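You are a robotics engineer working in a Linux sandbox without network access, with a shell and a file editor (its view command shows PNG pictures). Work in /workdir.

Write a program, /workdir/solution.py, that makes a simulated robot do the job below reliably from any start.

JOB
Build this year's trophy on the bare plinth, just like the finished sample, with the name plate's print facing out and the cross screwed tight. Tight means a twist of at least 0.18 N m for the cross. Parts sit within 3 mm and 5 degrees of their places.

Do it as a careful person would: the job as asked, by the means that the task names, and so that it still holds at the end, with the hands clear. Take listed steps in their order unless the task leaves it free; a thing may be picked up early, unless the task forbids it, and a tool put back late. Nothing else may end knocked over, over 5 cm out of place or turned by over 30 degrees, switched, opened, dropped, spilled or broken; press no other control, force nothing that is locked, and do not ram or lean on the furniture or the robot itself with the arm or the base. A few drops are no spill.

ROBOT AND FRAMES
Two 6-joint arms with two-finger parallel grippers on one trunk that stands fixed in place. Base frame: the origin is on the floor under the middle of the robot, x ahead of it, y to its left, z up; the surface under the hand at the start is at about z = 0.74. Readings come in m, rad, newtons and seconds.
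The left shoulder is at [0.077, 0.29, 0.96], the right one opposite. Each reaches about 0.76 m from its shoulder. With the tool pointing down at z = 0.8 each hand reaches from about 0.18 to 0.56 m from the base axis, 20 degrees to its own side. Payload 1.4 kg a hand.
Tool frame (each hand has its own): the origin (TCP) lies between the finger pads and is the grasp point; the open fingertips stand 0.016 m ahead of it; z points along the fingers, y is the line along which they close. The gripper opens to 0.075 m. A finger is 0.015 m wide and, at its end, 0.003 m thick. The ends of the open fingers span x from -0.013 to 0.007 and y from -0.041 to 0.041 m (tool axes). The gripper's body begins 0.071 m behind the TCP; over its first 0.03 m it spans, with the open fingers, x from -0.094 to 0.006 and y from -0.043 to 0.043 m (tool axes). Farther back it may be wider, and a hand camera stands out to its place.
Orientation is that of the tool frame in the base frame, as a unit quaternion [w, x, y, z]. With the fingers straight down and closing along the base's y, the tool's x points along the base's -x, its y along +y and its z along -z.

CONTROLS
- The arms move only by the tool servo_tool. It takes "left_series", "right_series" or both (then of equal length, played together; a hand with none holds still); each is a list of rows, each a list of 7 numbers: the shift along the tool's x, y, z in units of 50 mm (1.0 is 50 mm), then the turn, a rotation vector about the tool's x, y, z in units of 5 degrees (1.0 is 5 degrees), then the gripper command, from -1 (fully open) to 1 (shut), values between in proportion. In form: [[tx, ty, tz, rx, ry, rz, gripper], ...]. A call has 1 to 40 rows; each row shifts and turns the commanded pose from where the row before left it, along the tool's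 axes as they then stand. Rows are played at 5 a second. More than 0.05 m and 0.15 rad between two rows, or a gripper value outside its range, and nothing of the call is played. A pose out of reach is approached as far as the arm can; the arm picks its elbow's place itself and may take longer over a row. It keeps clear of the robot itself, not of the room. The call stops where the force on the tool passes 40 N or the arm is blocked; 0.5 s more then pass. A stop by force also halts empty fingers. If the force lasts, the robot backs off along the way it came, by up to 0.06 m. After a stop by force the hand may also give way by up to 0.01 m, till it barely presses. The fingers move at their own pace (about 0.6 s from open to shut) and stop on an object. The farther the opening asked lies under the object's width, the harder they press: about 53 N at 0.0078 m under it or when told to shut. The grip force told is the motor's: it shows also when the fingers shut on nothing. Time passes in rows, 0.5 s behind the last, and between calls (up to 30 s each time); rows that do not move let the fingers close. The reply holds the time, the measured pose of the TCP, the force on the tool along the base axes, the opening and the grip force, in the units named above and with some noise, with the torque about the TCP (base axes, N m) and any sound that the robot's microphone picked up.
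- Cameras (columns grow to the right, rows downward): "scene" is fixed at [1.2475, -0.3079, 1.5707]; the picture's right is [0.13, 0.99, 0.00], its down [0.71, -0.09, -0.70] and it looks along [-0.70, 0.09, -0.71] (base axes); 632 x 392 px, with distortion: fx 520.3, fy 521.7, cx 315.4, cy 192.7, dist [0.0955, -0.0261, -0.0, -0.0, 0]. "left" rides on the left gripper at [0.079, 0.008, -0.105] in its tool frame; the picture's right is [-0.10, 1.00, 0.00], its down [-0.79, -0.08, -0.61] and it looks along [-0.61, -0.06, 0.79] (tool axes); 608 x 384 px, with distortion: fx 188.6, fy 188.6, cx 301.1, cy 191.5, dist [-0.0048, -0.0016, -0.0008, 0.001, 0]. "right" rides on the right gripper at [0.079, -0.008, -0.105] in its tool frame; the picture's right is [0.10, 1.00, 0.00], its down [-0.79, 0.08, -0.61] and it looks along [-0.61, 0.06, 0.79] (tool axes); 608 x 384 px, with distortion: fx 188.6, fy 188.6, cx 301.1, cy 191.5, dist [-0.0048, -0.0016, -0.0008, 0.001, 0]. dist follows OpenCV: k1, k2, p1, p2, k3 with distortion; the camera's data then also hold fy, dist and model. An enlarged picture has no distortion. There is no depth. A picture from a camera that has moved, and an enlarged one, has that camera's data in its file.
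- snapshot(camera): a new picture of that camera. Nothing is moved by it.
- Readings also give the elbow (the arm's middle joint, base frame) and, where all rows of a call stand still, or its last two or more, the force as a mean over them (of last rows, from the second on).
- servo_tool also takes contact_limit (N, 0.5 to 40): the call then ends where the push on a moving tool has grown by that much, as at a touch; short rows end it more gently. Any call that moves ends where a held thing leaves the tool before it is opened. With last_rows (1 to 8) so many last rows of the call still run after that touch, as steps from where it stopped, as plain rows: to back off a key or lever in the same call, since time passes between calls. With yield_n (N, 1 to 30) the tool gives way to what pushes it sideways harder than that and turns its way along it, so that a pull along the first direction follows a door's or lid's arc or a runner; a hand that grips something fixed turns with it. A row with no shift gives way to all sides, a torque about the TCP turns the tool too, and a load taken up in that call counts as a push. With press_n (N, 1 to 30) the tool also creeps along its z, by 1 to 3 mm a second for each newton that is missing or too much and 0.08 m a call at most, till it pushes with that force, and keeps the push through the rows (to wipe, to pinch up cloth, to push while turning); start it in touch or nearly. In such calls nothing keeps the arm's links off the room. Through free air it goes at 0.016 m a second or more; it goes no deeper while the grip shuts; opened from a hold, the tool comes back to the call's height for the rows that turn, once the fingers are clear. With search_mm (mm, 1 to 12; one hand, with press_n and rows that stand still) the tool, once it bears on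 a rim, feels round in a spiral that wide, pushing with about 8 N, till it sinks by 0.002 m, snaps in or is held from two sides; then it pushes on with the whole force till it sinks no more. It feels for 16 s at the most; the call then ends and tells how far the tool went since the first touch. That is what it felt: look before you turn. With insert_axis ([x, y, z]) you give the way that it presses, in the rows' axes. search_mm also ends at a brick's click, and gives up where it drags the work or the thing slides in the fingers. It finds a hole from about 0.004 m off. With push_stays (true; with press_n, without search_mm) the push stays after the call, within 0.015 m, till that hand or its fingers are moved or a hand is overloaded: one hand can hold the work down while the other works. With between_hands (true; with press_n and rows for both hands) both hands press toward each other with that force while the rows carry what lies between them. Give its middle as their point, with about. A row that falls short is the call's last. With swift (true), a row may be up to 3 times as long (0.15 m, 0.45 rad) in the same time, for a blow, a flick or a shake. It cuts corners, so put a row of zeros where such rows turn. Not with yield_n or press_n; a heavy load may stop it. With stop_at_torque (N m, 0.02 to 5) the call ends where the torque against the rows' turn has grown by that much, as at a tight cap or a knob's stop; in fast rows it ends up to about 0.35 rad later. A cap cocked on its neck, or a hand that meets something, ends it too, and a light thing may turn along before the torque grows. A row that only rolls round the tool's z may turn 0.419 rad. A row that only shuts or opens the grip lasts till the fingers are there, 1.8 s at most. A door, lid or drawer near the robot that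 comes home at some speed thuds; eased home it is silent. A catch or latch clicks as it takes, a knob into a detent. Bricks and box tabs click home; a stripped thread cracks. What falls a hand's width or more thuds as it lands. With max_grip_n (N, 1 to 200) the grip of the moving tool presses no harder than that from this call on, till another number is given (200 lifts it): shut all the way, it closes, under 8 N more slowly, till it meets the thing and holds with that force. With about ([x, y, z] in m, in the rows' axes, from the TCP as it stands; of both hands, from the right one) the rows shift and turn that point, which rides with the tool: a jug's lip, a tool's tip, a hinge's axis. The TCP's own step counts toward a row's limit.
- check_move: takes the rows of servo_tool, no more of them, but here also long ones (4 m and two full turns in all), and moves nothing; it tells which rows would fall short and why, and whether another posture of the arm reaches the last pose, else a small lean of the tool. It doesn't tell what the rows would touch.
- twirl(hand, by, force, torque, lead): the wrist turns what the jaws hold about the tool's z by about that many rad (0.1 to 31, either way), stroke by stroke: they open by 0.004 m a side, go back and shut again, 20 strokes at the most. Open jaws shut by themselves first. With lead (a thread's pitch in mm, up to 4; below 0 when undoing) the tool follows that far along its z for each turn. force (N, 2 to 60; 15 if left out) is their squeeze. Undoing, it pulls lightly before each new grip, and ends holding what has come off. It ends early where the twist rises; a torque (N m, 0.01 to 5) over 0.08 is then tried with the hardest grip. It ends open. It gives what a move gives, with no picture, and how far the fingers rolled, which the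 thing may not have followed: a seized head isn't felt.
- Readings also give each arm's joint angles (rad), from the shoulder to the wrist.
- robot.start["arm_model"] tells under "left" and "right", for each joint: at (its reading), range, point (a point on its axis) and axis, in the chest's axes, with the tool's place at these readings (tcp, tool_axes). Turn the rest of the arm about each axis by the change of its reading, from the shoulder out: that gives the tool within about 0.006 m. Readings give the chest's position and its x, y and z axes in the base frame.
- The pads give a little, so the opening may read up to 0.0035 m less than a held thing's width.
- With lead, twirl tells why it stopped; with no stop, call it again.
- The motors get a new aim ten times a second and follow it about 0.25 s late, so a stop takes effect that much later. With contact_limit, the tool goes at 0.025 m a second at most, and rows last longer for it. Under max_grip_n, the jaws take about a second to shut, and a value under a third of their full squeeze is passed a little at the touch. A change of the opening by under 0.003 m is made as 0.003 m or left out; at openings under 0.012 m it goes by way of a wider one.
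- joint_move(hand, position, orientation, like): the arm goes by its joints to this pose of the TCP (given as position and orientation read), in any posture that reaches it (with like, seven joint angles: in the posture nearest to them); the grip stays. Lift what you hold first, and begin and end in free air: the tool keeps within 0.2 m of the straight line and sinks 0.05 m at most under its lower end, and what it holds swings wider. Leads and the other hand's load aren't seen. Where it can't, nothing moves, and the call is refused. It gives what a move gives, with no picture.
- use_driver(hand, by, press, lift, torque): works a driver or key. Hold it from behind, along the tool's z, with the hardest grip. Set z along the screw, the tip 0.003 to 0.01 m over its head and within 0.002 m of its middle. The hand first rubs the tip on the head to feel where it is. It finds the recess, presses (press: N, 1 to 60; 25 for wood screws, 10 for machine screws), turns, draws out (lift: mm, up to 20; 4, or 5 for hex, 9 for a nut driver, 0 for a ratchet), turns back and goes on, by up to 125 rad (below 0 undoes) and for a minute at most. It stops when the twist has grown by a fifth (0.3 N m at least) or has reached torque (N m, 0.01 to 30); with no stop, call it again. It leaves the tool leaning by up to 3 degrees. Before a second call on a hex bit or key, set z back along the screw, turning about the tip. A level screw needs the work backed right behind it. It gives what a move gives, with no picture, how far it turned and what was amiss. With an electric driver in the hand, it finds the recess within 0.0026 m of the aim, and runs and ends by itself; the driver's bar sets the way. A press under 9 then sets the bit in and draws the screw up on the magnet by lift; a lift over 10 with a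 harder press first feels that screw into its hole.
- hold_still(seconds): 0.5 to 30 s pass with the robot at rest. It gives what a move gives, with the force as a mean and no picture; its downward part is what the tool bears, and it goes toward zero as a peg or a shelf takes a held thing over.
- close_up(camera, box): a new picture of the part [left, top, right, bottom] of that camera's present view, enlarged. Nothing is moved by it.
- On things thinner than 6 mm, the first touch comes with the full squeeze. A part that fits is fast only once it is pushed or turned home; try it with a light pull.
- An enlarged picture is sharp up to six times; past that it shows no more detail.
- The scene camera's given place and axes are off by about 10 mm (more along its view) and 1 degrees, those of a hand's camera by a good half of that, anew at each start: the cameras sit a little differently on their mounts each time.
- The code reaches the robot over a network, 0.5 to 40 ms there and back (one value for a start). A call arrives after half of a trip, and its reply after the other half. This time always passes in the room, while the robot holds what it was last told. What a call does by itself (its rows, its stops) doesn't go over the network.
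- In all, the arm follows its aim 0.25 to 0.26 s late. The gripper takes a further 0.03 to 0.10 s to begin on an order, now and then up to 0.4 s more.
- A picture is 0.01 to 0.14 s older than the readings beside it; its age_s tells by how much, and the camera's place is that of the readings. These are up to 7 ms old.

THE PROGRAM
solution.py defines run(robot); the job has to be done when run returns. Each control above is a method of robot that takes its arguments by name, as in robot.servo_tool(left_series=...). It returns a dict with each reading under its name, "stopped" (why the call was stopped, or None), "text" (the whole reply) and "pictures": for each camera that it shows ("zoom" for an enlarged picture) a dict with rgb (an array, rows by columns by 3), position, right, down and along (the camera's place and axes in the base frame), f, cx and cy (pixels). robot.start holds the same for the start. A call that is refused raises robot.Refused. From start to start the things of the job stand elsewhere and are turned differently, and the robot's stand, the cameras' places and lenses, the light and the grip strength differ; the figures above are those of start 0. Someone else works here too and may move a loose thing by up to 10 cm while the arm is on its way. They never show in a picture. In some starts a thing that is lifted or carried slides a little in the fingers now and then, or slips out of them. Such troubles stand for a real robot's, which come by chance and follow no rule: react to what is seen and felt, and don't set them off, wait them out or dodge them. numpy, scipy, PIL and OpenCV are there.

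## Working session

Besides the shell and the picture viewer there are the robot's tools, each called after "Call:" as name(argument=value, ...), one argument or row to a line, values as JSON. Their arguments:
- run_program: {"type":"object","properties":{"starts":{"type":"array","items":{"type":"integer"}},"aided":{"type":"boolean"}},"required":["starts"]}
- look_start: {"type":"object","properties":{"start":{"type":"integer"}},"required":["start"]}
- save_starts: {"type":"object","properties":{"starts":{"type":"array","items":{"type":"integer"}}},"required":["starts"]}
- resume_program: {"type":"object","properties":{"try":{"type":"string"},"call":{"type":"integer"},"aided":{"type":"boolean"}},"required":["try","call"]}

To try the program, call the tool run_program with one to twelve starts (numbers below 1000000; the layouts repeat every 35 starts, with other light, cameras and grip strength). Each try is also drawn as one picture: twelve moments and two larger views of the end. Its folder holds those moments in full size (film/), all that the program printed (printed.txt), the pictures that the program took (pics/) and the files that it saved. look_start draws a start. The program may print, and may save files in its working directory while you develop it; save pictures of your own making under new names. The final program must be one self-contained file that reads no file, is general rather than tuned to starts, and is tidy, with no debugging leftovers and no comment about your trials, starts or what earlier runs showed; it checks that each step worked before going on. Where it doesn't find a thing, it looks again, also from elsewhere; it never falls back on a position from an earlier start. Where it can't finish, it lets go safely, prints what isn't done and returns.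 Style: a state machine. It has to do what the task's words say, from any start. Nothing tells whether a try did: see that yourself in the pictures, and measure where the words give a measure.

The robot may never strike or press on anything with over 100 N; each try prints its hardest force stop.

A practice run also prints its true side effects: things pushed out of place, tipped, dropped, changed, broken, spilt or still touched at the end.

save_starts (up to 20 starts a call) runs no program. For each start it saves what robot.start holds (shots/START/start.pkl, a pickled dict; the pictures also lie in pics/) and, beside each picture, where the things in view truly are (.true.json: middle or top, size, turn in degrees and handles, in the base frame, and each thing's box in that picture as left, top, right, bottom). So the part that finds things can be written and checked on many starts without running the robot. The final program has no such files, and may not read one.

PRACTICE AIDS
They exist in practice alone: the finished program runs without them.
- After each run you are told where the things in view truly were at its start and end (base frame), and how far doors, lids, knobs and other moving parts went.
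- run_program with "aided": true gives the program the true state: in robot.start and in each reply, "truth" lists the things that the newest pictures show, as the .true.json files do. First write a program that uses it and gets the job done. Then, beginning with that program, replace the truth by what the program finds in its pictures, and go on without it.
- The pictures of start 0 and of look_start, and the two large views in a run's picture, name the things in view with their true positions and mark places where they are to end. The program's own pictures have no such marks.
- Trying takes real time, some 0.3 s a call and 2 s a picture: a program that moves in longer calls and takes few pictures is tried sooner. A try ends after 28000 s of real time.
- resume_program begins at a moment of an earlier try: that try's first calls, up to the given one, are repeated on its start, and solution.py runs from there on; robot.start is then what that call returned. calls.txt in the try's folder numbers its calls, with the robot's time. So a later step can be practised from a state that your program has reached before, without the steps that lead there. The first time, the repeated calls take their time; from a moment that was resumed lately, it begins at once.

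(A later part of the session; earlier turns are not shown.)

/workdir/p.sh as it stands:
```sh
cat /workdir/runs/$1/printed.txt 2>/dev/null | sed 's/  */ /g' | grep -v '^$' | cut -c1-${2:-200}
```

Call:
run_program(
  starts=[0,1,9,12],
  aided=true,
)

```text
start 0: the program ran to its end; ended at 595 s after 616 calls; force stops 0; side effects: cup large ring is still touched; picture: runs/034_start0/film.png
truly, at the start (base frame, m): round foot middle [0.448, -0.371, 0.747], turned 161.0 degrees; large ring middle [0.664, 0.072, 0.745], turned 93.0 degrees; cone middle [0.407, 0.161, 0.753], turned 31.0 degrees; medium ring middle [0.462, -0.129, 0.745], turned 49.0 degrees; stem middle [0.577, -0.161, 0.757], turned 103.0 degrees; small ring middle [0.506, 0.206, 0.745], turned 122.0 degrees; collar middle [0.516, 0.111, 0.747], turned -33.0 degrees; neck middle [0.677, 0.006, 0.747], turned 152.0 degrees; crown middle [0.401, 0.229, 0.756], turned -101.0 degrees; name plate middle [0.57, -0.271, 0.76], turned -93.0 degrees; cross middle [0.34, 0.019, 0.748], turned 64.0 degrees; plate holder middle [0.57, -0.271, 0.746], turned -93.0 degrees; bare plinth middle [0.52, -0.01, 0.84], turned -90.0 degrees
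truly, at the end (base frame, m): round foot middle [0.528, -0.01, 0.777], turned -157.0 degrees; large ring middle [0.522, -0.006, 0.953], turned 85.0 degrees; cone middle [0.407, 0.161, 0.753], turned 31.0 degrees; medium ring middle [0.462, -0.129, 0.745], turned 49.0 degrees; stem middle [0.577, -0.161, 0.757], turned 103.0 degrees; small ring middle [0.506, 0.206, 0.745], turned 122.0 degrees; collar middle [0.516, 0.111, 0.747], turned -33.0 degrees; neck middle [0.677, 0.006, 0.747], turned 152.0 degrees; crown middle [0.401, 0.229, 0.756], turned -101.0 degrees; name plate middle [0.468, -0.01, 0.778], turned -90.0 degrees; cross middle [0.34, 0.019, 0.748], turned 64.0 degrees; bare plinth middle [0.52, -0.01, 0.84], turned -90.0 degrees; plate holder middle [0.567, -0.27, 0.746], turned -93.0 degrees; finished trophy middle [0.805, 0.129, 0.857], turned -75.0 degrees; sample sign middle [0.753, 0.28, 0.76], turned -90.0 degrees
4] 7
502[76] right 0.79 [ 0.  -0.   0.   0.2  0.4 -1.9] rod 0.88 -0.18 -0.57
503[77] left 0.98 [ 2.8  4.  -1.4  2.3  8.4 -6.7] rod 1.00 -0.15 -0.31
503[77] sight [-0.05 -0.26] 4.35 tilt [-0.03 -0.72]
506[78] right 0.90 [-0.2  0.1  0.  -1.1  0.5 -2.3] rod 0.73 0.27 -0.26
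507[79] left 0.98 [ 3.1  4.2 -2.2  4.4  9.6 -5.5] rod 1.00 -0.65 0.92
507[79] sight [-0.65 -0.13] -7.51 tilt [0.87 0.3 ]
507[79] lower to -115.51 of -167.51
513[80] measure round foot 0.94 0.87 [-2.9  2.4  0.3 -4.3  1.7  0.1]
513[80] == CHOOSE round foot
513[80] == PICK large ring
513[80] pick large ring left 42.00 -22.07 2.20 0.06
520[82] identify [('neck', 0.97), ('cross', 0.22)]
521[83] measure large ring 0.98 0.91 [ 9.7 -0.2  1.  -4.1  1.3  0.3]
Trouble in PICK: the left arm cannot reach that far
521[83] == RECOVER large ring
524[83] == CHOOSE large ring
524[83] == PICK large ring
524[83] pick large ring left 45.00 -37.07 2.35 0.06
531[85] measure large ring 0.97 0.84 [ 3.7  2.1 -3.3 -5.5 -1.6  0.1]
534[86] measure large ring 1.00 0.69 [-2.5  0.9 -2.1 -1.8  3.  -0.1]
541[86] closed 45.10 46.04
543[86] == ROUTE large ring
544[87] measure large ring 0.96 0.70 [-0.2  0.3  0.9 -0.5  3.6 -0.1]
544[87] == THREAD large ring
547[88] measure large ring 0.99 0.71 [ 0.  -0.  -0.  -1.   0.5  3.8]
547[88] watch 287 2.67 [ 0.12  0.26 -0.09] -23.04
550[89] plinth 0.98 [-0.02 -0.17  0.23 -5.77 -7.18 -3.09]
553[90] left 0.95 [  0.5  -0.4  -0.1 -28.7 -44.1   2.7] rod 0.99 -2.76 -0.46
554[91] right 0.97 [-3.4 -2.3  3.2 -7.5 -5.6  2.8] rod 0.97 6.56 0.54
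554[91] sight [-7.    0.44] 0.98 tilt [-0.68 -0.18]
Trouble in THREAD: the left hand is held back by something
576[91] == RECOVER large ring
580[91] == ROUTE large ring
581[92] measure large ring 0.98 0.72 [-0.1  0.1  0.1 -0.7 -2.6  3.2]
581[92] == THREAD large ring
586[93] measure large ring 0.95 0.68 [-0.   0.   0.  -1.8 -0.5 -1.4]
586[93] watch 335 2.56 [ 0.21  0.2  -0.1 ] -45.96
589[94] plinth 0.98 [-1.78 -1.03 -0.53 -2.3   3.14 -5.21]
592[95] left 0.96 [  0.1   0.1   0.1 -13.4 -26.9   1.8] rod 1.00 -2.91 0.10
593[96] right 0.97 [-2.  -4.   1.9  0.7  3.7  2.7] rod 0.87 4.48 -0.90
593[96] sight [-5.01  1.4 ] 0.49 tilt [ 0.66 -0.62]
Trouble in THREAD: the left hand is held back by something
611[96] == RECOVER large ring
615[96] == ROUTE large ring
616[97] measure large ring 0.92 0.69 [ 0.1 -0.3 -0.1 -9.9 -5.5  3.6]
616[97] == SET_DOWN large ring
Trouble in SET_DOWN: there is no free place to put the large ring
616[97] == RECOVER large ring
real time 736

start 1: the program ran to its end; ended at 1227 s after 1272 calls; force stops 0; side effects: cup cross is still touched; picture: runs/034_start1/film.png
truly, at the start (base frame, m): round foot middle [0.336, -0.229, 0.747], turned 10.0 degrees; large ring middle [0.239, -0.11, 0.745], turned -56.0 degrees; cone middle [0.274, 0.227, 0.753], turned 137.0 degrees; medium ring middle [0.553, -0.033, 0.745], turned 83.0 degrees; stem middle [0.251, 0.115, 0.757], turned 72.0 degrees; small ring middle [0.399, 0.208, 0.745], turned -176.0 degrees; collar middle [0.532, 0.142, 0.747], turned 3.0 degrees; neck middle [0.449, -0.253, 0.747], turned -14.0 degrees; crown middle [0.468, 0.121, 0.756], turned 98.0 degrees; name plate middle [0.534, -0.293, 0.76], turned -98.0 degrees; cross middle [0.262, -0.228,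 0.748], turned 128.0 degrees; bare plinth middle [0.37, -0.01, 0.84], turned -90.0 degrees; plate holder middle [0.534, -0.293, 0.746], turned -98.0 degrees; sample sign middle [0.603, 0.28, 0.76], turned -90.0 degrees; finished trophy middle [0.676, 0.052, 0.857], turned -122.0 degrees
truly, at the end (base frame, m): round foot middle [0.377, -0.01, 0.777], turned 99.0 degrees; large ring middle [0.377, -0.01, 0.789], turned -137.0 degrees; cone middle [0.377, -0.01, 0.807], turned 112.0 degrees; medium ring middle [0.377, -0.01, 0.825], turned 80.0 degrees; stem middle [0.377, -0.01, 0.847], turned 116.0 degrees; small ring middle [0.377, -0.01, 0.869], turned 152.0 degrees; collar middle [0.377, -0.011, 0.88], turned -40.0 degrees; neck middle [0.378, -0.01, 0.894], turned 17.0 degrees; crown middle [0.378, -0.01, 0.917], turned 73.0 degrees; name plate middle [0.318, -0.009, 0.778], turned -90.0 degrees; cross middle [0.378, -0.011, 0.965], turned 161.0 degrees; bare plinth middle [0.37, -0.01, 0.84], turned -90.0 degrees; finished trophy middle [0.676, 0.052, 0.857], turned -122.0 degrees; plate holder middle [0.534, -0.293, 0.746], turned -98.0 degrees; sample sign middle [0.603, 0.28, 0.76], turned -90.0 degrees
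 -0.01  0.  ]
1121[223] right 1.00 [-0.  -0.5  0.1 -0.5  0.9  6.7] rod 0.88 1.59 -1.20
1122[224] tip 0.89 0.00 [0. 0. 0. 0. 0. 0.]
1122[224] left 0.93 [ 0.9  1.5 -1.  12.2 -1.2 -4.6] rod 0.89 -1.58 1.77
1122[224] sight [-1.97 -0.93] 4.69 tilt [1.66 1.25]
1146[224] settle [ 2.19  0.99 -0.65] -1
1147[225] tip 0.90 0.00 [0. 0. 0. 0. 0. 0.]
1147[225] right 0.99 [ -0.2  -0.4  -0.1 -13.4   9.7  -0.8] rod 0.90 0.19 0.10
1148[226] tip 0.94 0.00 [0. 0. 0. 0. 0. 0.]
1148[226] left 0.90 [ 0.8  0.2 -1.7 -0.3  1.6 -5.5] rod 0.94 0.40 -0.45
1148[226] sight [-0.06  0.45] -0.73 tilt [-0.22 -0.4 ]
1172[226] settle [ 0.28 -0.4   4.76] -1
1173[227] tip 0.94 0.52 [-0.17  0.05  0.12 -0.   -0.01 -0.  ]
1173[227] right 1.00 [-0.  -0.2  0.  -5.4 -0.9  0.1] rod 0.94 1.41 0.32
1174[228] tip 0.86 0.00 [0. 0. 0. 0. 0. 0.]
1174[228] left 0.95 [ 3.2 -0.4 -1.7 -3.5 -0.4 -5.6] rod 0.86 0.30 -1.10
1174[228] sight [-1.23  0.79] 3.64 tilt [-0.63 -0.94]
1198[228] settle [ 1.45 -0.74  0.39] -1
1199[229] tip 0.92 0.57 [-0.13  0.07 -0.03 -0.   -0.01 -0.  ]
1199[229] right 1.00 [ 0.  -0.1 -0.  -1.4 -0.6 -0.4] rod 0.92 -1.10 0.28
1200[230] tip 0.86 0.00 [0. 0. 0. 0. 0. 0.]
1200[230] left 0.97 [ 2.6 -0.5 -1.3  6.5  2.5 10.4] rod 0.86 -0.26 -0.35
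1200[230] sight [ 0.95 -0.64] 4.04 tilt [-0.36 -0.24]
1214[230] settle [-0.73  0.69 -0.01] 7
1215[231] tip 0.92 0.82 [-0.1  -0.02  0.24  0.   -0.01  0.  ]
1215[231] right 1.00 [ -0.   -1.   -0.1 -37.5   1.3   1. ] rod 0.82 -0.31 0.48
1216[232] tip 0.88 0.00 [0. 0. 0. 0. 0. 0.]
1216[232] left 0.89 [  2.3  -0.8  -1.1  -7.3  -4.3 -16.6] rod 0.88 1.22 -3.30
1216[232] sight [0.65 1.06] 3.55 tilt [-1.42 -2.99]
1232[232] settle [-0.43 -1.01  0.48] 8
1233[233] tip 0.90 0.55 [-0.48  0.11  0.12 -0.01 -0.03  0.  ]
1233[233] right 0.88 [ -0.1  -1.4   0.  -36.7   5.2   5. ] rod 0.90 -0.10 -0.04
1234[234] tip 0.85 0.00 [0. 0. 0. 0. 0. 0.]
1234[234] left 0.81 [  2.1  -1.3  -2.5 -38.1   3.6  -3.7] rod 0.85 1.72 -4.59
1234[234] sight [0.6  1.61] 2.48 tilt [-1.32 -4.41]
1246[234] settle [-0.39 -1.56  1.55] 6
1247[235] tip 0.93 0.39 [-0.27  0.09  0.   -0.01 -0.02  0.  ]
1247[235] right 0.87 [ -0.   -1.1   0.4 -17.8   0.5   4. ] rod 0.93 -0.63 0.08
1248[236] tip 0.86 0.92 [ 0.14  0.1   0.24 -0.01  0.01 -0.  ]
1248[236] left 0.78 [ 1.8 -1.6 -1.9  3.3  4.3  4.8] rod 0.92 0.99 0.60
1248[236] sight [0.88 0.73] 4.10 tilt [0.1  0.61]
1272[236] settle [-0.67 -0.68 -0.07] -1
Trouble in START_CROSS: the cross did not come to rest over the rod
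1272[236] == RECOVER cross
real time 2059

start 9: the program ran to its end; ended at 1454 s after 1358 calls; force stops 0; side effects: none; picture: runs/034_start9/film.png
truly, at the start (base frame, m): round foot middle [0.42, -0.374, 0.747], turned 60.0 degrees; large ring middle [0.394, 0.187, 0.745], turned 98.0 degrees; cone middle [0.635, 0.214, 0.753], turned -137.0 degrees; medium ring middle [0.452, -0.216, 0.745], turned 100.0 degrees; stem middle [0.565, -0.32, 0.757], turned -58.0 degrees; small ring middle [0.497, 0.18, 0.745], turned 136.0 degrees; collar middle [0.419, 0.028, 0.747], turned -165.0 degrees; neck middle [0.718, -0.257, 0.747], turned -28.0 degrees; crown middle [0.608, 0.284, 0.756], turned 14.0 degrees; name plate middle [0.551, -0.194, 0.76], turned -99.0 degrees; cross middle [0.554, -0.401, 0.748], turned 165.0 degrees
truly, at the end (base frame, m): round foot middle [0.577, -0.01, 0.777], turned 101.0 degrees; large ring middle [0.577, -0.01, 0.789], turned 67.0 degrees; cone middle [0.577, -0.009, 0.807], turned 172.0 degrees; medium ring middle [0.577, -0.01, 0.825], turned 116.0 degrees; stem middle [0.577, -0.01, 0.847], turned -42.0 degrees; small ring middle [0.577, -0.01, 0.869], turned 121.0 degrees; collar middle [0.577, -0.01, 0.88], turned -157.0 degrees; neck middle [0.577, -0.01, 0.894], turned 9.0 degrees; crown middle [0.578, -0.01, 0.917], turned -14.0 degrees; name plate middle [0.518, -0.01, 0.778], turned -90.0 degrees; cross middle [0.578, -0.01, 0.958], turned 81.0 degrees; bare plinth middle [0.57, -0.01, 0.84], turned -90.0 degrees; plate holder middle [0.549, -0.194, 0.746], turned -99.0 degrees; finished trophy middle [0.792, 0.132, 0.857], turned -109.0 degrees
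12.7] rod 0.77 0.09 0.23
1249[260] tip 0.89 0.00 [0. 0. 0. 0. 0. 0.]
1249[260] left 0.95 [ 2.2 -1.1 -2.2  2.   3.8 -3.2] rod 0.89 0.65 0.32
1249[260] sight [0.24 0.6 ] 0.14 tilt [-0.05  0.39]
1273[260] settle [-0.09 -0.57  3.87] -1
1274[261] tip 0.66 0.00 [0. 0. 0. 0. 0. 0.]
1274[261] right 0.99 [  0.3  -0.7   0.1 -18.9  -6.   12.3] rod 0.66 0.07 0.43
1275[262] tip 0.89 0.00 [0. 0. 0. 0. 0. 0.]
1275[262] left 0.89 [  2.4  -1.6  -3.9  11.3   3.1 -19.4] rod 0.89 0.65 0.23
1275[262] sight [0.26 0.6 ] -1.08 tilt [-0.27  0.41]
1297[262] settle [-0.12 -0.58  5.09] 11
1298[263] tip 0.83 0.95 [-0.2  -0.01  0.42  0.   -0.01 -0.  ]
1298[263] right 1.00 [ 0.1 -0.  -0.1 -2.8 -4.2 -1.3] rod 0.95 0.49 0.14
1299[264] tip 0.89 0.71 [ 0.29  0.63 -0.1  -0.04  0.02  0.  ]
1299[264] left 0.87 [  4.2  -2.   -2.2  10.   -6.2 -11.2] rod 0.71 -0.08 -0.15
1299[264] sight [-0.47  0.16] 6.28 tilt [-0.2  -0.06]
1313[264] settle [ 0.62 -0.13 -2.27] 7
1314[265] tip 0.61 0.00 [0. 0. 0. 0. 0. 0.]
1314[265] right 0.95 [ 0.  -0.2  0.1 -3.6 -0.4  3. ] rod 0.61 -0.72 0.23
1315[266] tip 0.86 0.00 [0. 0. 0. 0. 0. 0.]
1315[266] left 0.90 [  2.4  -1.8  -4.5  12.5   5.  -22. ] rod 0.86 0.69 -0.03
1315[266] sight [0.97 0.26] 1.10 tilt [-0.22  0.08]
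1327[266] settle [-0.84 -0.24  2.9 ] 6
1328[267] tip 0.59 0.64 [-0.03 -0.01  0.13  0.   -0.   -0.  ]
1328[267] right 1.00 [ 0.   0.  -0.  -1.7 -2.   0.7] rod 0.64 0.32 -0.05
1329[268] tip 0.85 0.45 [ 0.21  0.38  0.06 -0.02  0.01  0.  ]
1329[268] left 0.85 [  4.1  -1.6  -3.3   3.5 -12.1 -16.3] rod 0.85 0.18 -0.50
1329[268] sight [-0.19  0.31] 4.37 tilt [-0.21 -0.46]
1332[269] tip 0.80 0.00 [0. 0. 0. 0. 0. 0.]
1332[269] right 1.00 [-0.2  0.  -0.1 -1.2  7.3 -1.7] rod 0.80 0.06 0.41
1333[270] tip 0.92 0.00 [0. 0. 0. 0. 0. 0.]
1333[270] left 0.92 [  3.5  -2.2  -3.7   8.3  -2.6 -17.4] rod 0.92 0.60 0.21
1333[270] sight [0.24 0.55] -2.46 tilt [-0.26  0.38]
1335[270] first yaw 147.16 -0.28
      truth [([0.578, -0.01, 0.958], 147.0, 0), ([0.57, -0.01, 0.84], -90.0, 0)]
      truth [([0.578, -0.01, 0.958], 81.0, 0), ([0.57, -0.01, 0.84], -90.0, 0)]
1343[270] == TIGHTEN cross
1347[271] measure cross 0.97 0.91 [-0.3  1.9  0.3 -1.6 -0.5 -7.7]
Trouble in TIGHTEN: the left hand has no room to hold the plinth down
1347[271] == RECOVER cross
1352[271] == CHOOSE cross
1352[271] == TIGHTEN cross
1358[272] measure cross 0.93 0.91 [-0.3  1.8  0.3 -1.9 -0.2 -7.6]
Trouble in TIGHTEN: the left hand has no room to hold the plinth down
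1358[272] == RECOVER cross
real time 2530

start 12: the program ran to its end; ended at 676 s after 704 calls; force stops 0; side effects: cup large ring is still touched; picture: runs/034_start12/film.png
truly, at the start (base frame, m): round foot middle [0.328, -0.244, 0.747], turned 104.0 degrees; large ring middle [0.431, -0.047, 0.745], turned 84.0 degrees; cone middle [0.303, 0.209, 0.753], turned -66.0 degrees; medium ring middle [0.366, -0.141, 0.745], turned -37.0 degrees; stem middle [0.561, -0.151, 0.757], turned -152.0 degrees; small ring middle [0.298, 0.135, 0.745], turned -9.0 degrees; collar middle [0.391, 0.263, 0.747], turned 57.0 degrees; neck middle [0.262, -0.153, 0.747], turned -3.0 degrees; crown middle [0.52, 0.343, 0.756], turned -102.0 degrees; name plate middle [0.434, -0.233, 0.76], turned -80.0 degrees; cross middle [0.58, -0.065, 0.748], turned -155.0 degrees; bare plinth middle [0.47, 0.09, 0.84], turned -90.0 degrees; plate holder middle [0.434, -0.233, 0.746], turned -80.0 degrees; finished trophy middle [0.672, 0.215, 0.857], turned -66.0 degrees; sample sign middle [0.702, 0.38, 0.76], turned -90.0 degrees
truly, at the end (base frame, m): round foot middle [0.478, 0.09, 0.777], turned 91.0 degrees; large ring middle [0.478, 0.09, 0.932], turned 93.0 degrees; cone middle [0.303, 0.209, 0.753], turned -66.0 degrees; medium ring middle [0.366, -0.141, 0.745], turned -37.0 degrees; stem middle [0.561, -0.151, 0.757], turned -152.0 degrees; small ring middle [0.298, 0.135, 0.745], turned -9.0 degrees; collar middle [0.391, 0.263, 0.747], turned 57.0 degrees; neck middle [0.262, -0.153, 0.747], turned -3.0 degrees; crown middle [0.52, 0.343, 0.756], turned -102.0 degrees; name plate middle [0.418, 0.09, 0.778], turned -90.0 degrees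; cross middle [0.58, -0.065, 0.748], turned -155.0 degrees; bare plinth middle [0.47, 0.09, 0.84], turned -90.0 degrees; finished trophy middle [0.672, 0.215, 0.857], turned -66.0 degrees; plate holder middle [0.433, -0.234, 0.746], turned -80.0 degrees; sample sign middle [0.702, 0.38, 0.76], turned -90.0 degrees
58 -1.45] 3.18 tilt [-0.44 -1.27]
578[96] settle [0.69 1.58 0.85] -1
579[97] right 0.99 [-0.1 -0.   0.  -3.8  8.7 -0.5] rod 0.86 1.64 -0.97
580[98] left 0.97 [-0.7  2.6 -0.5 -0.3  1.7 -1.2] rod 1.00 -4.26 1.31
580[98] sight [-3.64 -2.41] -0.51 tilt [1.47 0.41]
Trouble in THREAD: the right hand is held back by something
598[98] == RECOVER large ring
602[98] == ROUTE large ring
603[99] measure large ring 0.95 0.74 [-0.1 -0.   0.   0.3 -0.4  1.6]
603[99] == THREAD large ring
608[100] measure large ring 0.98 0.76 [-0.  -0.1  0.   0.2  0.7 -3.6]
608[100] watch 237 2.66 [ 0.15 -0.26 -0.1 ] 30.64
611[101] plinth 1.00 [-0.78  0.51 -0.27  0.   -1.01  2.69]
614[102] right 0.34 [  1.4  -0.8   2.3   9.5 -16.9  -2.5] rod 0.77 -4.07 0.59
Trouble in THREAD: the large ring or the rod was not found in the right picture
614[102] == RECOVER large ring
618[102] == ROUTE large ring
619[103] measure large ring 0.29 0.95 [  2.3   0.1   1.9  18.1 -16.1  -4.4]
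620[104] measure large ring 0.24 0.93 [  1.8  -0.7  -4.   34.3 -54.5  19.1]
621[105] measure large ring 0.26 0.75 [ 0.5 -6.7 -7.7 12.6  8.8  3.9]
622[106] measure large ring 0.97 0.92 [  0.3   0.   -0.1  16.5 -70.7 -39.7]
622[106] == SET_DOWN large ring
622[106] relay [ 0.42 -0.08  0.74] 25.77 36.20
627[107] measure large ring 1.00 0.92 [-0.1 -0.1  0.1  0.5  1.8 -0.8]
634[109] identify [('large ring', 0.98), ('cross', 0.21)]
634[109] == CHOOSE large ring
634[109] == PICK large ring
634[109] pick large ring right 48.00 46.36 1.95 0.06
639[111] measure large ring 0.99 0.85 [-1.2 -0.3  5.3  3.4 -8.2 -0.2]
642[112] measure large ring 0.99 0.73 [-0.4  0.6  0.1  5.  -7.8 -1.2]
647[112] closed 43.30 46.00
649[112] == ROUTE large ring
650[113] measure large ring 0.86 0.73 [ 0.1  0.2  0.2  7.7 -7.9  5.9]
650[113] == THREAD large ring
653[114] measure large ring 1.00 0.72 [ 0.  -0.   0.  -1.7  0.9  7.5]
653[114] watch 281 2.71 [ 0.24 -0.14 -0.11] 53.56
656[115] plinth 1.00 [ 0.01 -0.77 -1.51 -3.65 -4.27 -0.51]
659[116] right 0.93 [ 0.2  0.1 -0.1  0.2 -0.7  0.9] rod 0.89 -0.81 -0.94
660[117] left 0.99 [ 0.9  0.   0.8  1.7 -0.5  1.2] rod 1.00 -6.73 2.41
660[117] sight [-3.18 -5.95] 2.48 tilt [2.18 1.49]
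682[117] settle [3.31 6.09 1.55] 11
683[118] right 0.97 [ 0.   0.  -0.   0.3  0.3  0.8] rod 0.76 -0.59 -0.83
684[119] left 0.96 [ 0.7  0.3 -0.7  0.7  1.6  0.5] rod 1.00 -0.11 -0.43
684[119] sight [ 0.44 -0.4 ] 2.21 tilt [ 0.46 -0.78]
Trouble in THREAD: the right hand is held back by something
704[119] == RECOVER large ring
real time 906
```

```bash
cd /workdir; for s in 0 1 9 12; do echo == $s; sh p.sh 034_start$s 150 | grep -E 'settle|== [A-Z]*(THREAD|CROSS|PLATE)|Trouble|!' | sed -E 's/^[0-9]+\[[0-9]+\] //; s/settle //; s/\[.*\] //; s/== //' | tr '\n' ';' | cut -c1-1500; echo; done; head -5 runs/034_start0/calls.txt; sed -n 555,580p runs/034_start0/calls.txt | cut -c1-200
```

```text
== 0
-1;-1;3;11;-1;-1;11;-1;-1;-1;THREAD round foot;7;-1;7;Trouble in PICK: the left arm cannot reach that far;THREAD large ring;Trouble in THREAD: the left hand is held back by something;THREAD large ring;Trouble in THREAD: the left hand is held back by something;Trouble in SET_DOWN: there is no free place to put the large ring;

== 1
8;8;-1;6;6;7;-1;-1;8;-1;-1;THREAD round foot;3;8;THREAD large ring;-1;-1;THREAD cone;-1;THREAD medium ring;11;THREAD stem;-1;THREAD small ring;-1;5;THREAD collar;5;THREAD neck;4;2;THREAD crown;3;4;Trouble in START_CROSS: the cross or the rod was not found in the left picture;Trouble in START_CROSS: the cross or the rod was not found in the left picture;-1;11;Trouble in START_CROSS: the cross or the rod was not found in the left picture;-1;-1;-1;7;8;6;-1;Trouble in START_CROSS: the cross did not come to rest over the rod;

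== 9
-1;-1;-1;6;11;THREAD round foot;-1;5;THREAD large ring;Trouble in THREAD: the large ring or the rod was not found in the left picture;THREAD large ring;4;THREAD cone;-1;4;THREAD medium ring;11;7;THREAD stem;Trouble in THREAD: the right hand is held back by something;THREAD stem;Trouble in THREAD: the right hand is held back by something;THREAD stem;Trouble in THREAD: the right hand is held back by something;THREAD stem;9;3;THREAD small ring;-1;5;THREAD collar;9;Trouble in PICK: the right hand is held back by something;THREAD neck;6;6;THREAD crown;3;Trouble in START_CROSS: the right hand is held back by something;-1;-1;Trouble in START_CROSS: the right hand is held back by something;-1;11;7;6;Trouble in TIGHTEN: the left hand has no room to hold the plinth down;Trouble in TIGHTEN: the left hand has no room to hold the plinth down;

== 12
10;-1;10;7;-1;4;-1;-1;-1;-1;THREAD round foot;6;THREAD large ring;-1;Trouble in THREAD: the right hand is held back by something;THREAD large ring;-1;9;-1;Trouble in THREAD: the right hand is held back by something;THREAD large ring;Trouble in THREAD: the large ring or the rod was not found in the right picture;THREAD large ring;11;Trouble in THREAD: the right hand is held back by something;

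1 2.8 s servo_tool
2 3.5 s joint_move
3 6.3 s servo_tool
4 7.0 s joint_move
5 7.7 s servo_tool
555 543.3 s servo_tool
556 544.0 s servo_tool
557 544.8 s servo_tool
558 545.5 s servo_tool
559 546.2 s servo_tool
560 546.9 s servo_tool
561 547.7 s servo_tool
562 548.4 s servo_tool
563 549.1 s servo_tool
564 549.8 s servo_tool
565 550.5 s servo_tool
566 551.3 s servo_tool
567 552.0 s servo_tool
568 552.7 s servo_tool
569 553.5 s servo_tool
570 554.2 s servo_tool
571 554.9 s servo_tool
572 555.6 s servo_tool
573 556.4 s servo_tool
574 557.1 s servo_tool
575 557.9 s servo_tool
576 558.8 s servo_tool
577 560.0 s servo_tool
578 560.7 s joint_move
579 561.8 s servo_tool
580 562.6 s joint_move
```

```bash
cd /workdir; sh p.sh 034_start0 170 | sed -n '/PICK name plate/,/THREAD large/p' | head -80;  for s in 0 1 9 12; do sh p.sh 034_start$s 400 | grep -A1 ' cal ' | tr '\n' ' '; echo; done
```

```text
128[43] == PICK name plate
128[43] pick name plate right 39.00 -5.08 1.64 0.07
133[45] measure name plate 0.87 0.99 [-2.7 -4.3 2.4 2.5 -5. -0.1]
136[46] measure name plate 0.72 1.00 [ 2.3 0.9 -0.7 3.3 -1.6 4.8]
157[46] closed 69.30 70.03
159[46] == ROUTE name plate
160[47] measure name plate 0.99 0.95 [ -2.2 0. 1.1 -0.5 -69.2 -17.8]
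160[47] == INSERT_PLATE name plate
163[48] measure name plate 0.96 0.96 [ 0.2 -0.2 -0.1 7.3 2.3 22.4]
164[49] slot 0.94 [-0.08 -0.01 -0. 2.25 2.14 3.97] 1.00 miss [-4.54 1.08 32.9 -4.21 21.27 34.89]
167[50] slot 1.00 [-0.26 0.01 -0.01 0.3 8.68 2.49] 0.92 miss [-2.58 -0.99 4.81 -0.83 13.04 6.48]
191[50] settle -1
192[51] slot 1.00 [ 0.22 0.05 0.01 -0.29 -9.85 -4.43] 0.94 miss [ 0.51 -0.11 5.33 -11.69 -15.87 -4.56]
216[51] settle -1
217[52] slot 1.00 [-0.2 -0.07 -0.01 -0.3 7.12 3.67] 0.91 miss [-0.55 0.95 3.61 5.6 6.08 4.84]
223[52] settle 3
224[53] slot 0.89 [-1.92 -0.65 0.49 0.96 10.45 0.94] 0.92 miss [-1.5 -1.03 4.31 0.46 12.15 0.77]
246[53] settle 11
247[54] slot 0.89 [-0.36 -0.22 0.07 0.46 1.33 4.29] 0.91 miss [-1.34 -0.07 2.75 3.29 15.47 3.57]
271[54] settle -1
274[55] slot 0.86 [ 0.23 -0.11 -0.03 4.19 -1.93 22.19] 0.91 miss [ 3.04 2.15 0.22 14.43 -2.71 20.28]
277[56] slot 0.85 [ 0.08 0.16 -0. -0.5 -1.49 -12.78] 0.81 miss [-4.78 -0.58 0.81 -4.01 13.26 -8.06]
301[56] settle -1
302[57] slot 0.98 [ 1.55 0.91 -0.58 -7.34 13.56 -37.71] 0.88 miss [ 0.99 -0.19 1.3 -18.23 6.41 -32.74]
324[57] settle 11
325[58] slot 0.99 [ -0.82 0.13 0.1 -8.72 16.82 -31.17] 0.92 miss [ -1.09 -0.49 4.07 -22.63 47.96 -36.08]
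349[58] settle -1
350[59] slot 0.92 [ 1.45 -0.1 0.01 6.05 -40.14 35.99] 0.94 miss [ 1.86 0.09 4.3 10.8 -44.32 37.16]
374[59] settle -1
375[60] slot 0.85 [-0.73 0.01 0.01 -1.94 18.75 -7.4 ] 0.91 miss [ -1.34 -0.23 3.16 21.5 -15.08 -6.49]
399[60] settle -1
402[61] slot 0.67 [ 0.46 0.03 -0.06 0.05 -8.16 -0.17] 0.93 miss [ 0.02 -0.07 -6.9 18.65 -26.9 0.2 ]
408[62] plinth 0.96 [-1.82 -2.79 0.62 -1.66 1.65 -5.45]
409[63] measure name plate 0.85 0.78 [-1.9 -0.1 -0.6 9. 79.1 15.5]
409[63] == CHOOSE name plate
409[63] == PICK round foot
409[63] pick round foot right 45.00 -12.28 1.27 0.07
414[65] measure round foot 1.00 0.86 [ -1. -3.6 5.9 -2. -10. -0.9]
417[66] measure round foot 0.88 0.80 [ 0.4 0.2 0.3 -0.2 -1.3 -0.6]
432[66] closed 56.30 57.93
434[66] == ROUTE round foot
435[67] measure round foot 0.97 0.83 [ -0.1 -0.1 0.5 -2.8 -14.7 1.5]
435[67] == THREAD round foot
438[68] measure round foot 0.94 0.98 [ 0.3 -0. -0.1 -0.5 -0.7 4.5]
438[68] watch 317 2.84 [ 0.12 -0.27 -0.11] 29.78
441[69] plinth 0.96 [-0.85 0.71 -1.68 1.58 2.98 4.89]
444[70] right 0.82 [ 0.2 -0.1 -0.1 0.5 -1.8 -0.1] rod 0.86 0.46 0.14
445[71] left 0.89 [ 3.5 3.7 -0.6 3.9 5.9 0.4] rod 0.98 1.16 0.65
445[71] sight [0.78 1.11] 9.93 tilt [0.48 0.51]
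459[71] settle [-0.63 -0.9 -5.87] 7
460[72] right 0.80 [ 0.1 -0. -0. -0.2 -3.3 -1.3] rod 0.79 -0.24 0.06
461[73] left 0.94 [ 3.5 3.7 -0.6 1.7 8.2 -6.2] rod 1.00 0.99 -0.47
461[73] sight [0.93 0.36] 3.14 tilt [-0.41 -0.22]
485[73] settle [-0.77 -0.15 0.92] -1
486[74] right 0.80 [ 0. 0. -0. 0.3 0.4 1.1] rod 0.84 -0.13 -0.25
487[75] left 0.98 [ 3.3 4.4 -2. 6. 7.6 -2.3] rod 1.00 1.69 -0.70
487[75] sight [1.46 0.87] 3.32 tilt [-0.48 -0.65]
501[75] settle [-1.32 -0.66 0.74] 7
502[76] right 0.79 [ 0. -0. 0. 0.2 0.4 -1.9] rod 0.88 -0.18 -0.57
503[77] left 0.98 [ 2.8 4. -1.4 2.3 8.4 -6.7] rod 1.00 -0.15 -0.31
503[77] sight [-0.05 -0.26] 4.35 tilt [-0.03 -0.72]
506[78] right 0.90 [-0.2 0.1 0. -1.1 0.5 -2.3] rod 0.73 0.27 -0.26
507[79] left 0.98 [ 3.1 4.2 -2.2 4.4 9.6 -5.5] rod 1.00 -0.65 0.92
507[79] sight [-0.65 -0.13] -7.51 tilt [0.87 0.3 ]
507[79] lower to -115.51 of -167.51
513[80] measure round foot 0.94 0.87 [-2.9 2.4 0.3 -4.3 1.7 0.1]
513[80] == CHOOSE round foot
513[80] == PICK large ring
513[80] pick large ring left 42.00 -22.07 2.20 0.06
520[82] identify [('neck', 0.97), ('cross', 0.22)]
521[83] measure large ring 0.98 0.91 [ 9.7 -0.2 1. -4.1 1.3 0.3]
Trouble in PICK: the left arm cannot reach that far
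521[83] == RECOVER large ring
524[83] == CHOOSE large ring
524[83] == PICK large ring
524[83] pick large ring left 45.00 -37.07 2.35 0.06
531[85] measure large ring 0.97 0.84 [ 3.7 2.1 -3.3 -5.5 -1.6 0.1]
534[86] measure large ring 1.00 0.69 [-2.5 0.9 -2.1 -1.8 3. -0.1]
541[86] closed 45.10 46.04
543[86] == ROUTE large ring
61[18] cal [ 18.35 6.01 -15.57 -71.19 -14.07 55.72 1.57 4.23 5.11 -0.05 -0.06 0.17 -2.67 1.58 -0.5 -55.04 -0.92 14.96 -12.23 -35.38 0.25 0.97 3.9 1.37 -0.04 0.04 0.07 -0.05  -0.51 -3.05 -1.96 -20.07 536.41 -27.55 766.35 -31.81] [2.65 2.17 2.24 5.73 3.19 2.8 5.21] [1.66 2.12 3.11 1.59 2.13 2.31 1.52] 
56[17] cal [ 4.02 8.02 -15.06 -22.09 -0.3 -35.57 0.92 2.55 8. -0.04 -0.06 0.16 -2.51 4.91 -1.58 -7.96 12.22 -13.29 -1.78 22.77 41.97 1.13 2.54 5.41 -0.02 0.02 0.04 0.98  -0.14 -0.04 -1.06 -15.43 382.54 -12.39 769.01 -8.95] [1.29 0.63 2. 1.87 2.44 1.93 3.03] [1.38 1.98 1.5 2.12 1.04 1.82 2.24] 
55[16] cal [ 12.04 8.52 -30.68 -15.65 27.4 -27.57 0.98 6.55 -8.96 -0.01 -0.05 0.02 -2.71 -4.54 -3.42 -0.46 14.83 -3.29 -14.61 14.7 -10.31 0.6 1.68 2.68 0. 0.01 0.02 0.47  3.26 0.66 -1.06 -19.4 583.08 -11.93 768.42 -4.83] [3.25 1.33 2.26 3.74 1.86 2.23 3.02] [2.7 1.1 1.54 2.01 1.8 1.79 2.45] 
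55[16] cal [ 37.71 10.17 -9.72 -14.83 11.57 -51.26 1.12 0.56 13.36 -0.01 -0.11 0.07 -4.09 9.84 -2.6 -44.57 -0.39 -2.25 75.23 -13.91 8.61 1. 4.87 -2.96 -0.04 0.01 0.05 0.03  -3.73 -0.62 1.26 -14.44 475.47 75.38 769.57 -45.4 ] [1.36 2.98 2.24 1.28 1.12 1.34 2.59] [1.13 1.85 1.9 1.51 3.66 3.08 1.58] 
```

```bash
cd /workdir; sed -n '/^DEAD_BAND/,/^JOINT_SETS/p; /def play/,/def set_opening/p' bak/dev_1/e_arm.py; ls dev; ls runs/034_start0/ck* | head -30
```

```text
DEAD_BAND = np.array([5, 5, 14, 15, 11, 11]) * 0.001        # how far each motor trails its aim, by friction
LOADED_BAND = np.array([0, 1.9, 0, 0, 0, 0]) * 0.001        # more of that for each N m on the shoulder
SAG = np.array([0, 0, -6, 1, 0, 0]) * 0.001                 # how far the aim has to lead against gravity
PLAY = np.array([3.3, 1.5, 0.6, 0.4, 2.3, 1.2]) * 0.001     # how far each link trails its motor
SCATTER = np.array([1, 2, 2, 2, 1.5, 1.5]) * 0.001          # how unsure the size of a small step is
JOINT_SETS = [np.array([bool(code >> bit & 1) for bit in range(6)]) for code in range(1, 64)]
    def play(self, aims, **options):
        """Plays one row for each aim, more for a long step. Returns why the robot stopped short, or None."""
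        chain = [self.aim]
        for aim in aims:
            step = inverse(self.linkage.forward(chain[-1])) @ self.linkage.forward(aim)
            count = 1 + int(max(np.linalg.norm(step[:3, 3]) / 0.047, np.linalg.norm(turn_vector(step[:3, :3])) / 0.143))
            chain += list(np.linspace(chain[-1], aim, count + 1)[1:])
        for first in range(0, len(chain) - 1, 40):
            tools = self.linkage.forward(chain[first:first + 41])
            steps = [inverse(a) @ b for a, b in zip(tools, tools[1:])]
            rows = [[*(step[:3, 3] / 0.05), *(turn_vector(step[:3, :3]) / (5 * DEG)), self.grip] for step in steps]
            reply = self.robot.servo_tool(**{self.side + "_series": np.array(rows).tolist()}, **options)
            self.read(reply)
            self.aim = chain[first + len(rows)]
            if reply["stopped"] or "commanded pose is now" in reply["text"]:
                self.aim = self.motors.copy()
                return reply["stopped"] or "short"
        return None

    def ease(self):
        """Sets the aim outright to where the arm is, which rows alone cannot do. For free air only."""
        aim = self.links + SAG
        tool = self.linkage.forward(aim)
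        try:
            self.read(self.robot.joint_move(
                hand=self.side, position=tool[:3, 3].tolist(), like=self.reply[self.side + "_joint angles"],
                orientation=np.roll(Rotation.from_matrix(tool[:3, :3]).as_quat(), 1).tolist()))
            self.aim = aim
        except self.robot.Refused:
            self.play([aim])

    def paced(self, corners, stride):
        """Postures along a chain of postures, at most a stride apart, starting and ending gently."""
        fine = np.vstack([np.linspace(a, b, 12, endpoint=False) for a, b in zip(corners, corners[1:])] + [corners[-1]])
        tools = self.linkage.forward(fine)
        shifts = np.linalg.norm(np.diff(tools[:, :3, 3], axis=0), axis=1)
        turns = np.linalg.norm(np.diff(tools[:, :3, :3], axis=0), axis=(1, 2)) / np.sqrt(2)
        cost = np.r_[0, np.cumsum(np.max([shifts / stride, turns / min(0.12, 5 * stride),
                                          np.abs(np.diff(fine, axis=0)).max(1) / 0.16], 0) + 1e-9)]
        count = int(np.ceil(cost[-1]))
        weights = np.ones(count) if count < 4 else np.r_[0.3, 0.7, np.ones(count - 1), 0.6, 0.3, 0.1]
        marks = np.cumsum(weights) / weights.sum() * cost[-1]
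        return np.stack([np.interp(marks, cost, fine[:, k]) for k in range(6)], 1)

    def move(self, postures, stride=0.028, extra=0.0, free=False, **options):
        """Goes through the postures, each motor's aim leading by its friction, and ends with the aims at ease."""
        if np.any(self.linkage.slack(np.array(postures)) < -0.02):
            raise Trouble("the %s arm cannot reach that far" % self.side)
        path = self.paced(np.vstack([self.joints, postures]), stride)
        bands = DEAD_BAND + PLAY + extra + LOADED_BAND * self.linkage.shoulder_load(path)[:, None]
        reached, aim, ways, aims = self.joints, self.aim, np.zeros(6), []
        for posture, band in zip(path, bands):
            moves = np.abs(posture - reached) > 0.001
            ways = np.where(moves, np.sign(posture - reached), ways)
            reached = np.where(moves, posture, reached)
            aim = np.where(moves, posture + ways * band + SAG - self.offsets, aim)
            aims.append(aim)
        self.links = np.where(ways, reached - self.offsets - ways, self.links)
        stopped = self.play(aims, **options)
        return stopped or (self.ease() if free else self.play([self.links + SAG]))

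    def glide(self, tools, stride=0.012, **options):
        """Goes straight from each tool pose to the next."""
        postures = []
        for start, end in zip([self.tool] + tools, tools):
            swing = turn_vector(start[:3, :3].T @ end[:3, :3])
            postures += [self.posture(pose(start[:3, :3] @ turn(share * swing), start[:3, 3] + share * (end - start)[:3, 3]))
                         for share in np.linspace(0.2, 1, 5)]
        return self.move(postures, stride, **options)

    def settle(self, goal, tolerance, point=(0, 0, 0), tries=12):
        """Nudges single joints until a point of the hand and the hand's turn are within tolerance of the goal."""
        tolerance = np.r_[tolerance, np.full(3, 0.02)]
        extra, least = np.zeros(6), np.inf
        for count in range(tries):
            tool, before = self.tool, self.joints
            miss = np.r_[apply(goal, point) - apply(tool, point), turn_vector(goal[:3, :3] @ tool[:3, :3].T)] / tolerance
            if np.linalg.norm(miss[:3]) < 1 and np.linalg.norm(miss[3:]) < 1.5:
                return count
            least = min(least, np.linalg.norm(miss[:3] * tolerance[:3]))
            if np.linalg.norm(miss[:3] * tolerance[:3]) > least + 0.006:
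                raise Trouble("the %s hand is held back by something" % self.side)
            slopes = self.linkage.jacobian(before, apply(tool, point)) / tolerance[:, None]
            options = []
            for used in JOINT_SETS:
                step = np.zeros(6)
                step[used] = np.linalg.lstsq(slopes[:, used], miss, rcond=None)[0]
                scatter = np.sum(np.square(slopes * SCATTER * used))
                options.append((np.sum(np.square(miss - slopes @ step)) + scatter, step))
            step = min(options, key=lambda option: option[0])[1]
            if self.move(before + np.sign(step) * np.maximum(np.abs(step), 0.0015), 0.01, extra):
                break
            short = np.sign(step) * (step - (self.joints - before))
            extra += np.clip(0.6 * short, -0.003, 0.003)
        return -1

    def set_opening(self, opening, **options):
a_geo.py
arm0.py
b_shapes.py
ba.py
c_view.py
d_body.py
e1.py
e10.py
e11.py
e12.py
e13.py
e14.py
e15.py
e16.py
e17.py
e18.py
e2.py
e20.py
e3.py
e4.py
e5.py
e6.py
e7.py
e8.py
e9.py
e_arm.py
ed.py
f_find.py
g_plan.py
h_sight.py
i_job.py
kin0.py
old_job.py
t1.py
t10.py
t11.py
t12.py
t13.py
t14.py
t15.py
t16.py
t17.py
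t18.py
t19.py
t2.py
t20.py
t21.py
t22.py
t23.py
t24.py
t25.py
t26.py
t27.py
t28.py
t29.py
t3.py
t30.py
t31.py
t32.py
t33.py
t34.py
t35.py
t36.py
t37.py
t38.py
t39.py
t4.py
t40.py
t41.py
t5.py
t6.py
t7.py
t8.py
t9.py
util.py
x_common.py
x_dev.py
x_truth.py
runs/034_start0/ck_0000_CALIBRATE_None.pkl
runs/034_start0/ck_0061_SURVEY_None.pkl
runs/034_start0/ck_0128_CHOOSE_None.pkl
runs/034_start0/ck_0128_PICK_name_plate.pkl
runs/034_start0/ck_0159_ROUTE_name_plate.pkl
runs/034_start0/ck_0160_INSERT_PLATE_name_plate.pkl
runs/034_start0/ck_0409_CHOOSE_name_plate.pkl
runs/034_start0/ck_0409_PICK_round_foot.pkl
runs/034_start0/ck_0434_ROUTE_round_foot.pkl
runs/034_start0/ck_0435_THREAD_round_foot.pkl
runs/034_start0/ck_0513_CHOOSE_round_foot.pkl
runs/034_start0/ck_0513_PICK_large_ring.pkl
runs/034_start0/ck_0521_RECOVER_large_ring.pkl
runs/034_start0/ck_0524_CHOOSE_large_ring.pkl
runs/034_start0/ck_0524_PICK_large_ring.pkl
runs/034_start0/ck_0543_ROUTE_large_ring.pkl
runs/034_start0/ck_0544_THREAD_large_ring.pkl
runs/034_start0/ck_0576_RECOVER_large_ring.pkl
runs/034_start0/ck_0580_ROUTE_large_ring.pkl
runs/034_start0/ck_0581_THREAD_large_ring.pkl
runs/034_start0/ck_0611_RECOVER_large_ring.pkl
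runs/034_start0/ck_0615_ROUTE_large_ring.pkl
runs/034_start0/ck_0616_RECOVER_large_ring.pkl
runs/034_start0/ck_0616_SET_DOWN_large_ring.pkl
```

```bash
cd /workdir; grep -n "def shoulder_load" -A8 bak/dev_1/d_body.py; grep -n "def read" -A22 bak/dev_1/e_arm.py; grep -l "settle" runs/0[2-3]*/printed.txt | while read f; do echo $f $(grep -o 'settle -\?[0-9]*' $f | cut -d' ' -f2 | tr '\n' ' '); done | cut -c1-200
```

```text
76:    def shoulder_load(self, joints):
77-        """Roughly the torque of the arm's own weight about its shoulder."""
78-        tool, points, _ = self.chain(joints)
79-        lever = 10.3 * points[..., 2, :] + 13.7 * points[..., 3, :] + 5.4 * tool[..., :3, 3] - 29.4 * points[..., 1, :]
80-        return np.hypot(lever[..., 0], lever[..., 1])
81-
82-    def slack(self, joints):
83-        """How far a posture keeps from the joints' ends; negative if it is out of reach."""
84-        margins = np.minimum(joints - self.limits[:, 0], self.limits[:, 1] - joints) - [0, 0, 0, 0, 0.3, 0]
52:    def read(self, reply):
53-        """Takes in a reply. The finely read TCP sharpens the coarsely read joint angles."""
54-        motors = np.array(reply[self.side + "_joint angles"])[MOVING]
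55-        slopes = self.linkage.jacobian(motors)[:3]
56-        miss = reply[self.side + "_position"] - self.linkage.forward(motors)[:3, 3]
57-        self.motors = motors + slopes.T @ np.linalg.solve(slopes @ slopes.T + 0.01 * np.eye(3), miss)
58-        self.links = np.clip(self.links, self.motors - PLAY, self.motors + PLAY)
59-        self.opening = reply[self.side + "_gripper_width"]
60-        self.force = np.array(reply[self.side + "_contact_force"])
61-        self.reply = reply
62-
63-    @property
64-    def joints(self):
65-        return self.links + self.offsets
66-
67-    @property
68-    def tool(self):
69-        return self.linkage.forward(self.joints)
70-
71-    @property
72-    def camera(self):
73-        return self.tool @ self.mount
74-
runs/020_start1/printed.txt 5 4 9 1 3 3 2 5 5 7 6
runs/021_start1/printed.txt 9 9 -1
runs/024_start1/printed.txt 3 3 2 2 5
runs/025_start1/printed.txt 2 4 7 1 5 1 2
runs/026_start1/printed.txt 4
runs/027_start1/printed.txt 4
runs/028_start1/printed.txt 4
runs/029_start1/printed.txt 2
runs/030_start1/printed.txt 2 -1 -1 -1 -1 -1 -1
runs/031_start1/printed.txt 3 -1
runs/034_start0/printed.txt -1 -1 3 11 -1 -1 11 -1 -1 -1
runs/034_start1/printed.txt 8 8 -1 6 6 7 -1 -1 8 -1 -1
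runs/034_start12/printed.txt 10 -1 10 7 -1 4 -1 -1 -1 -1
runs/034_start9/printed.txt -1 -1 -1 6 11
```

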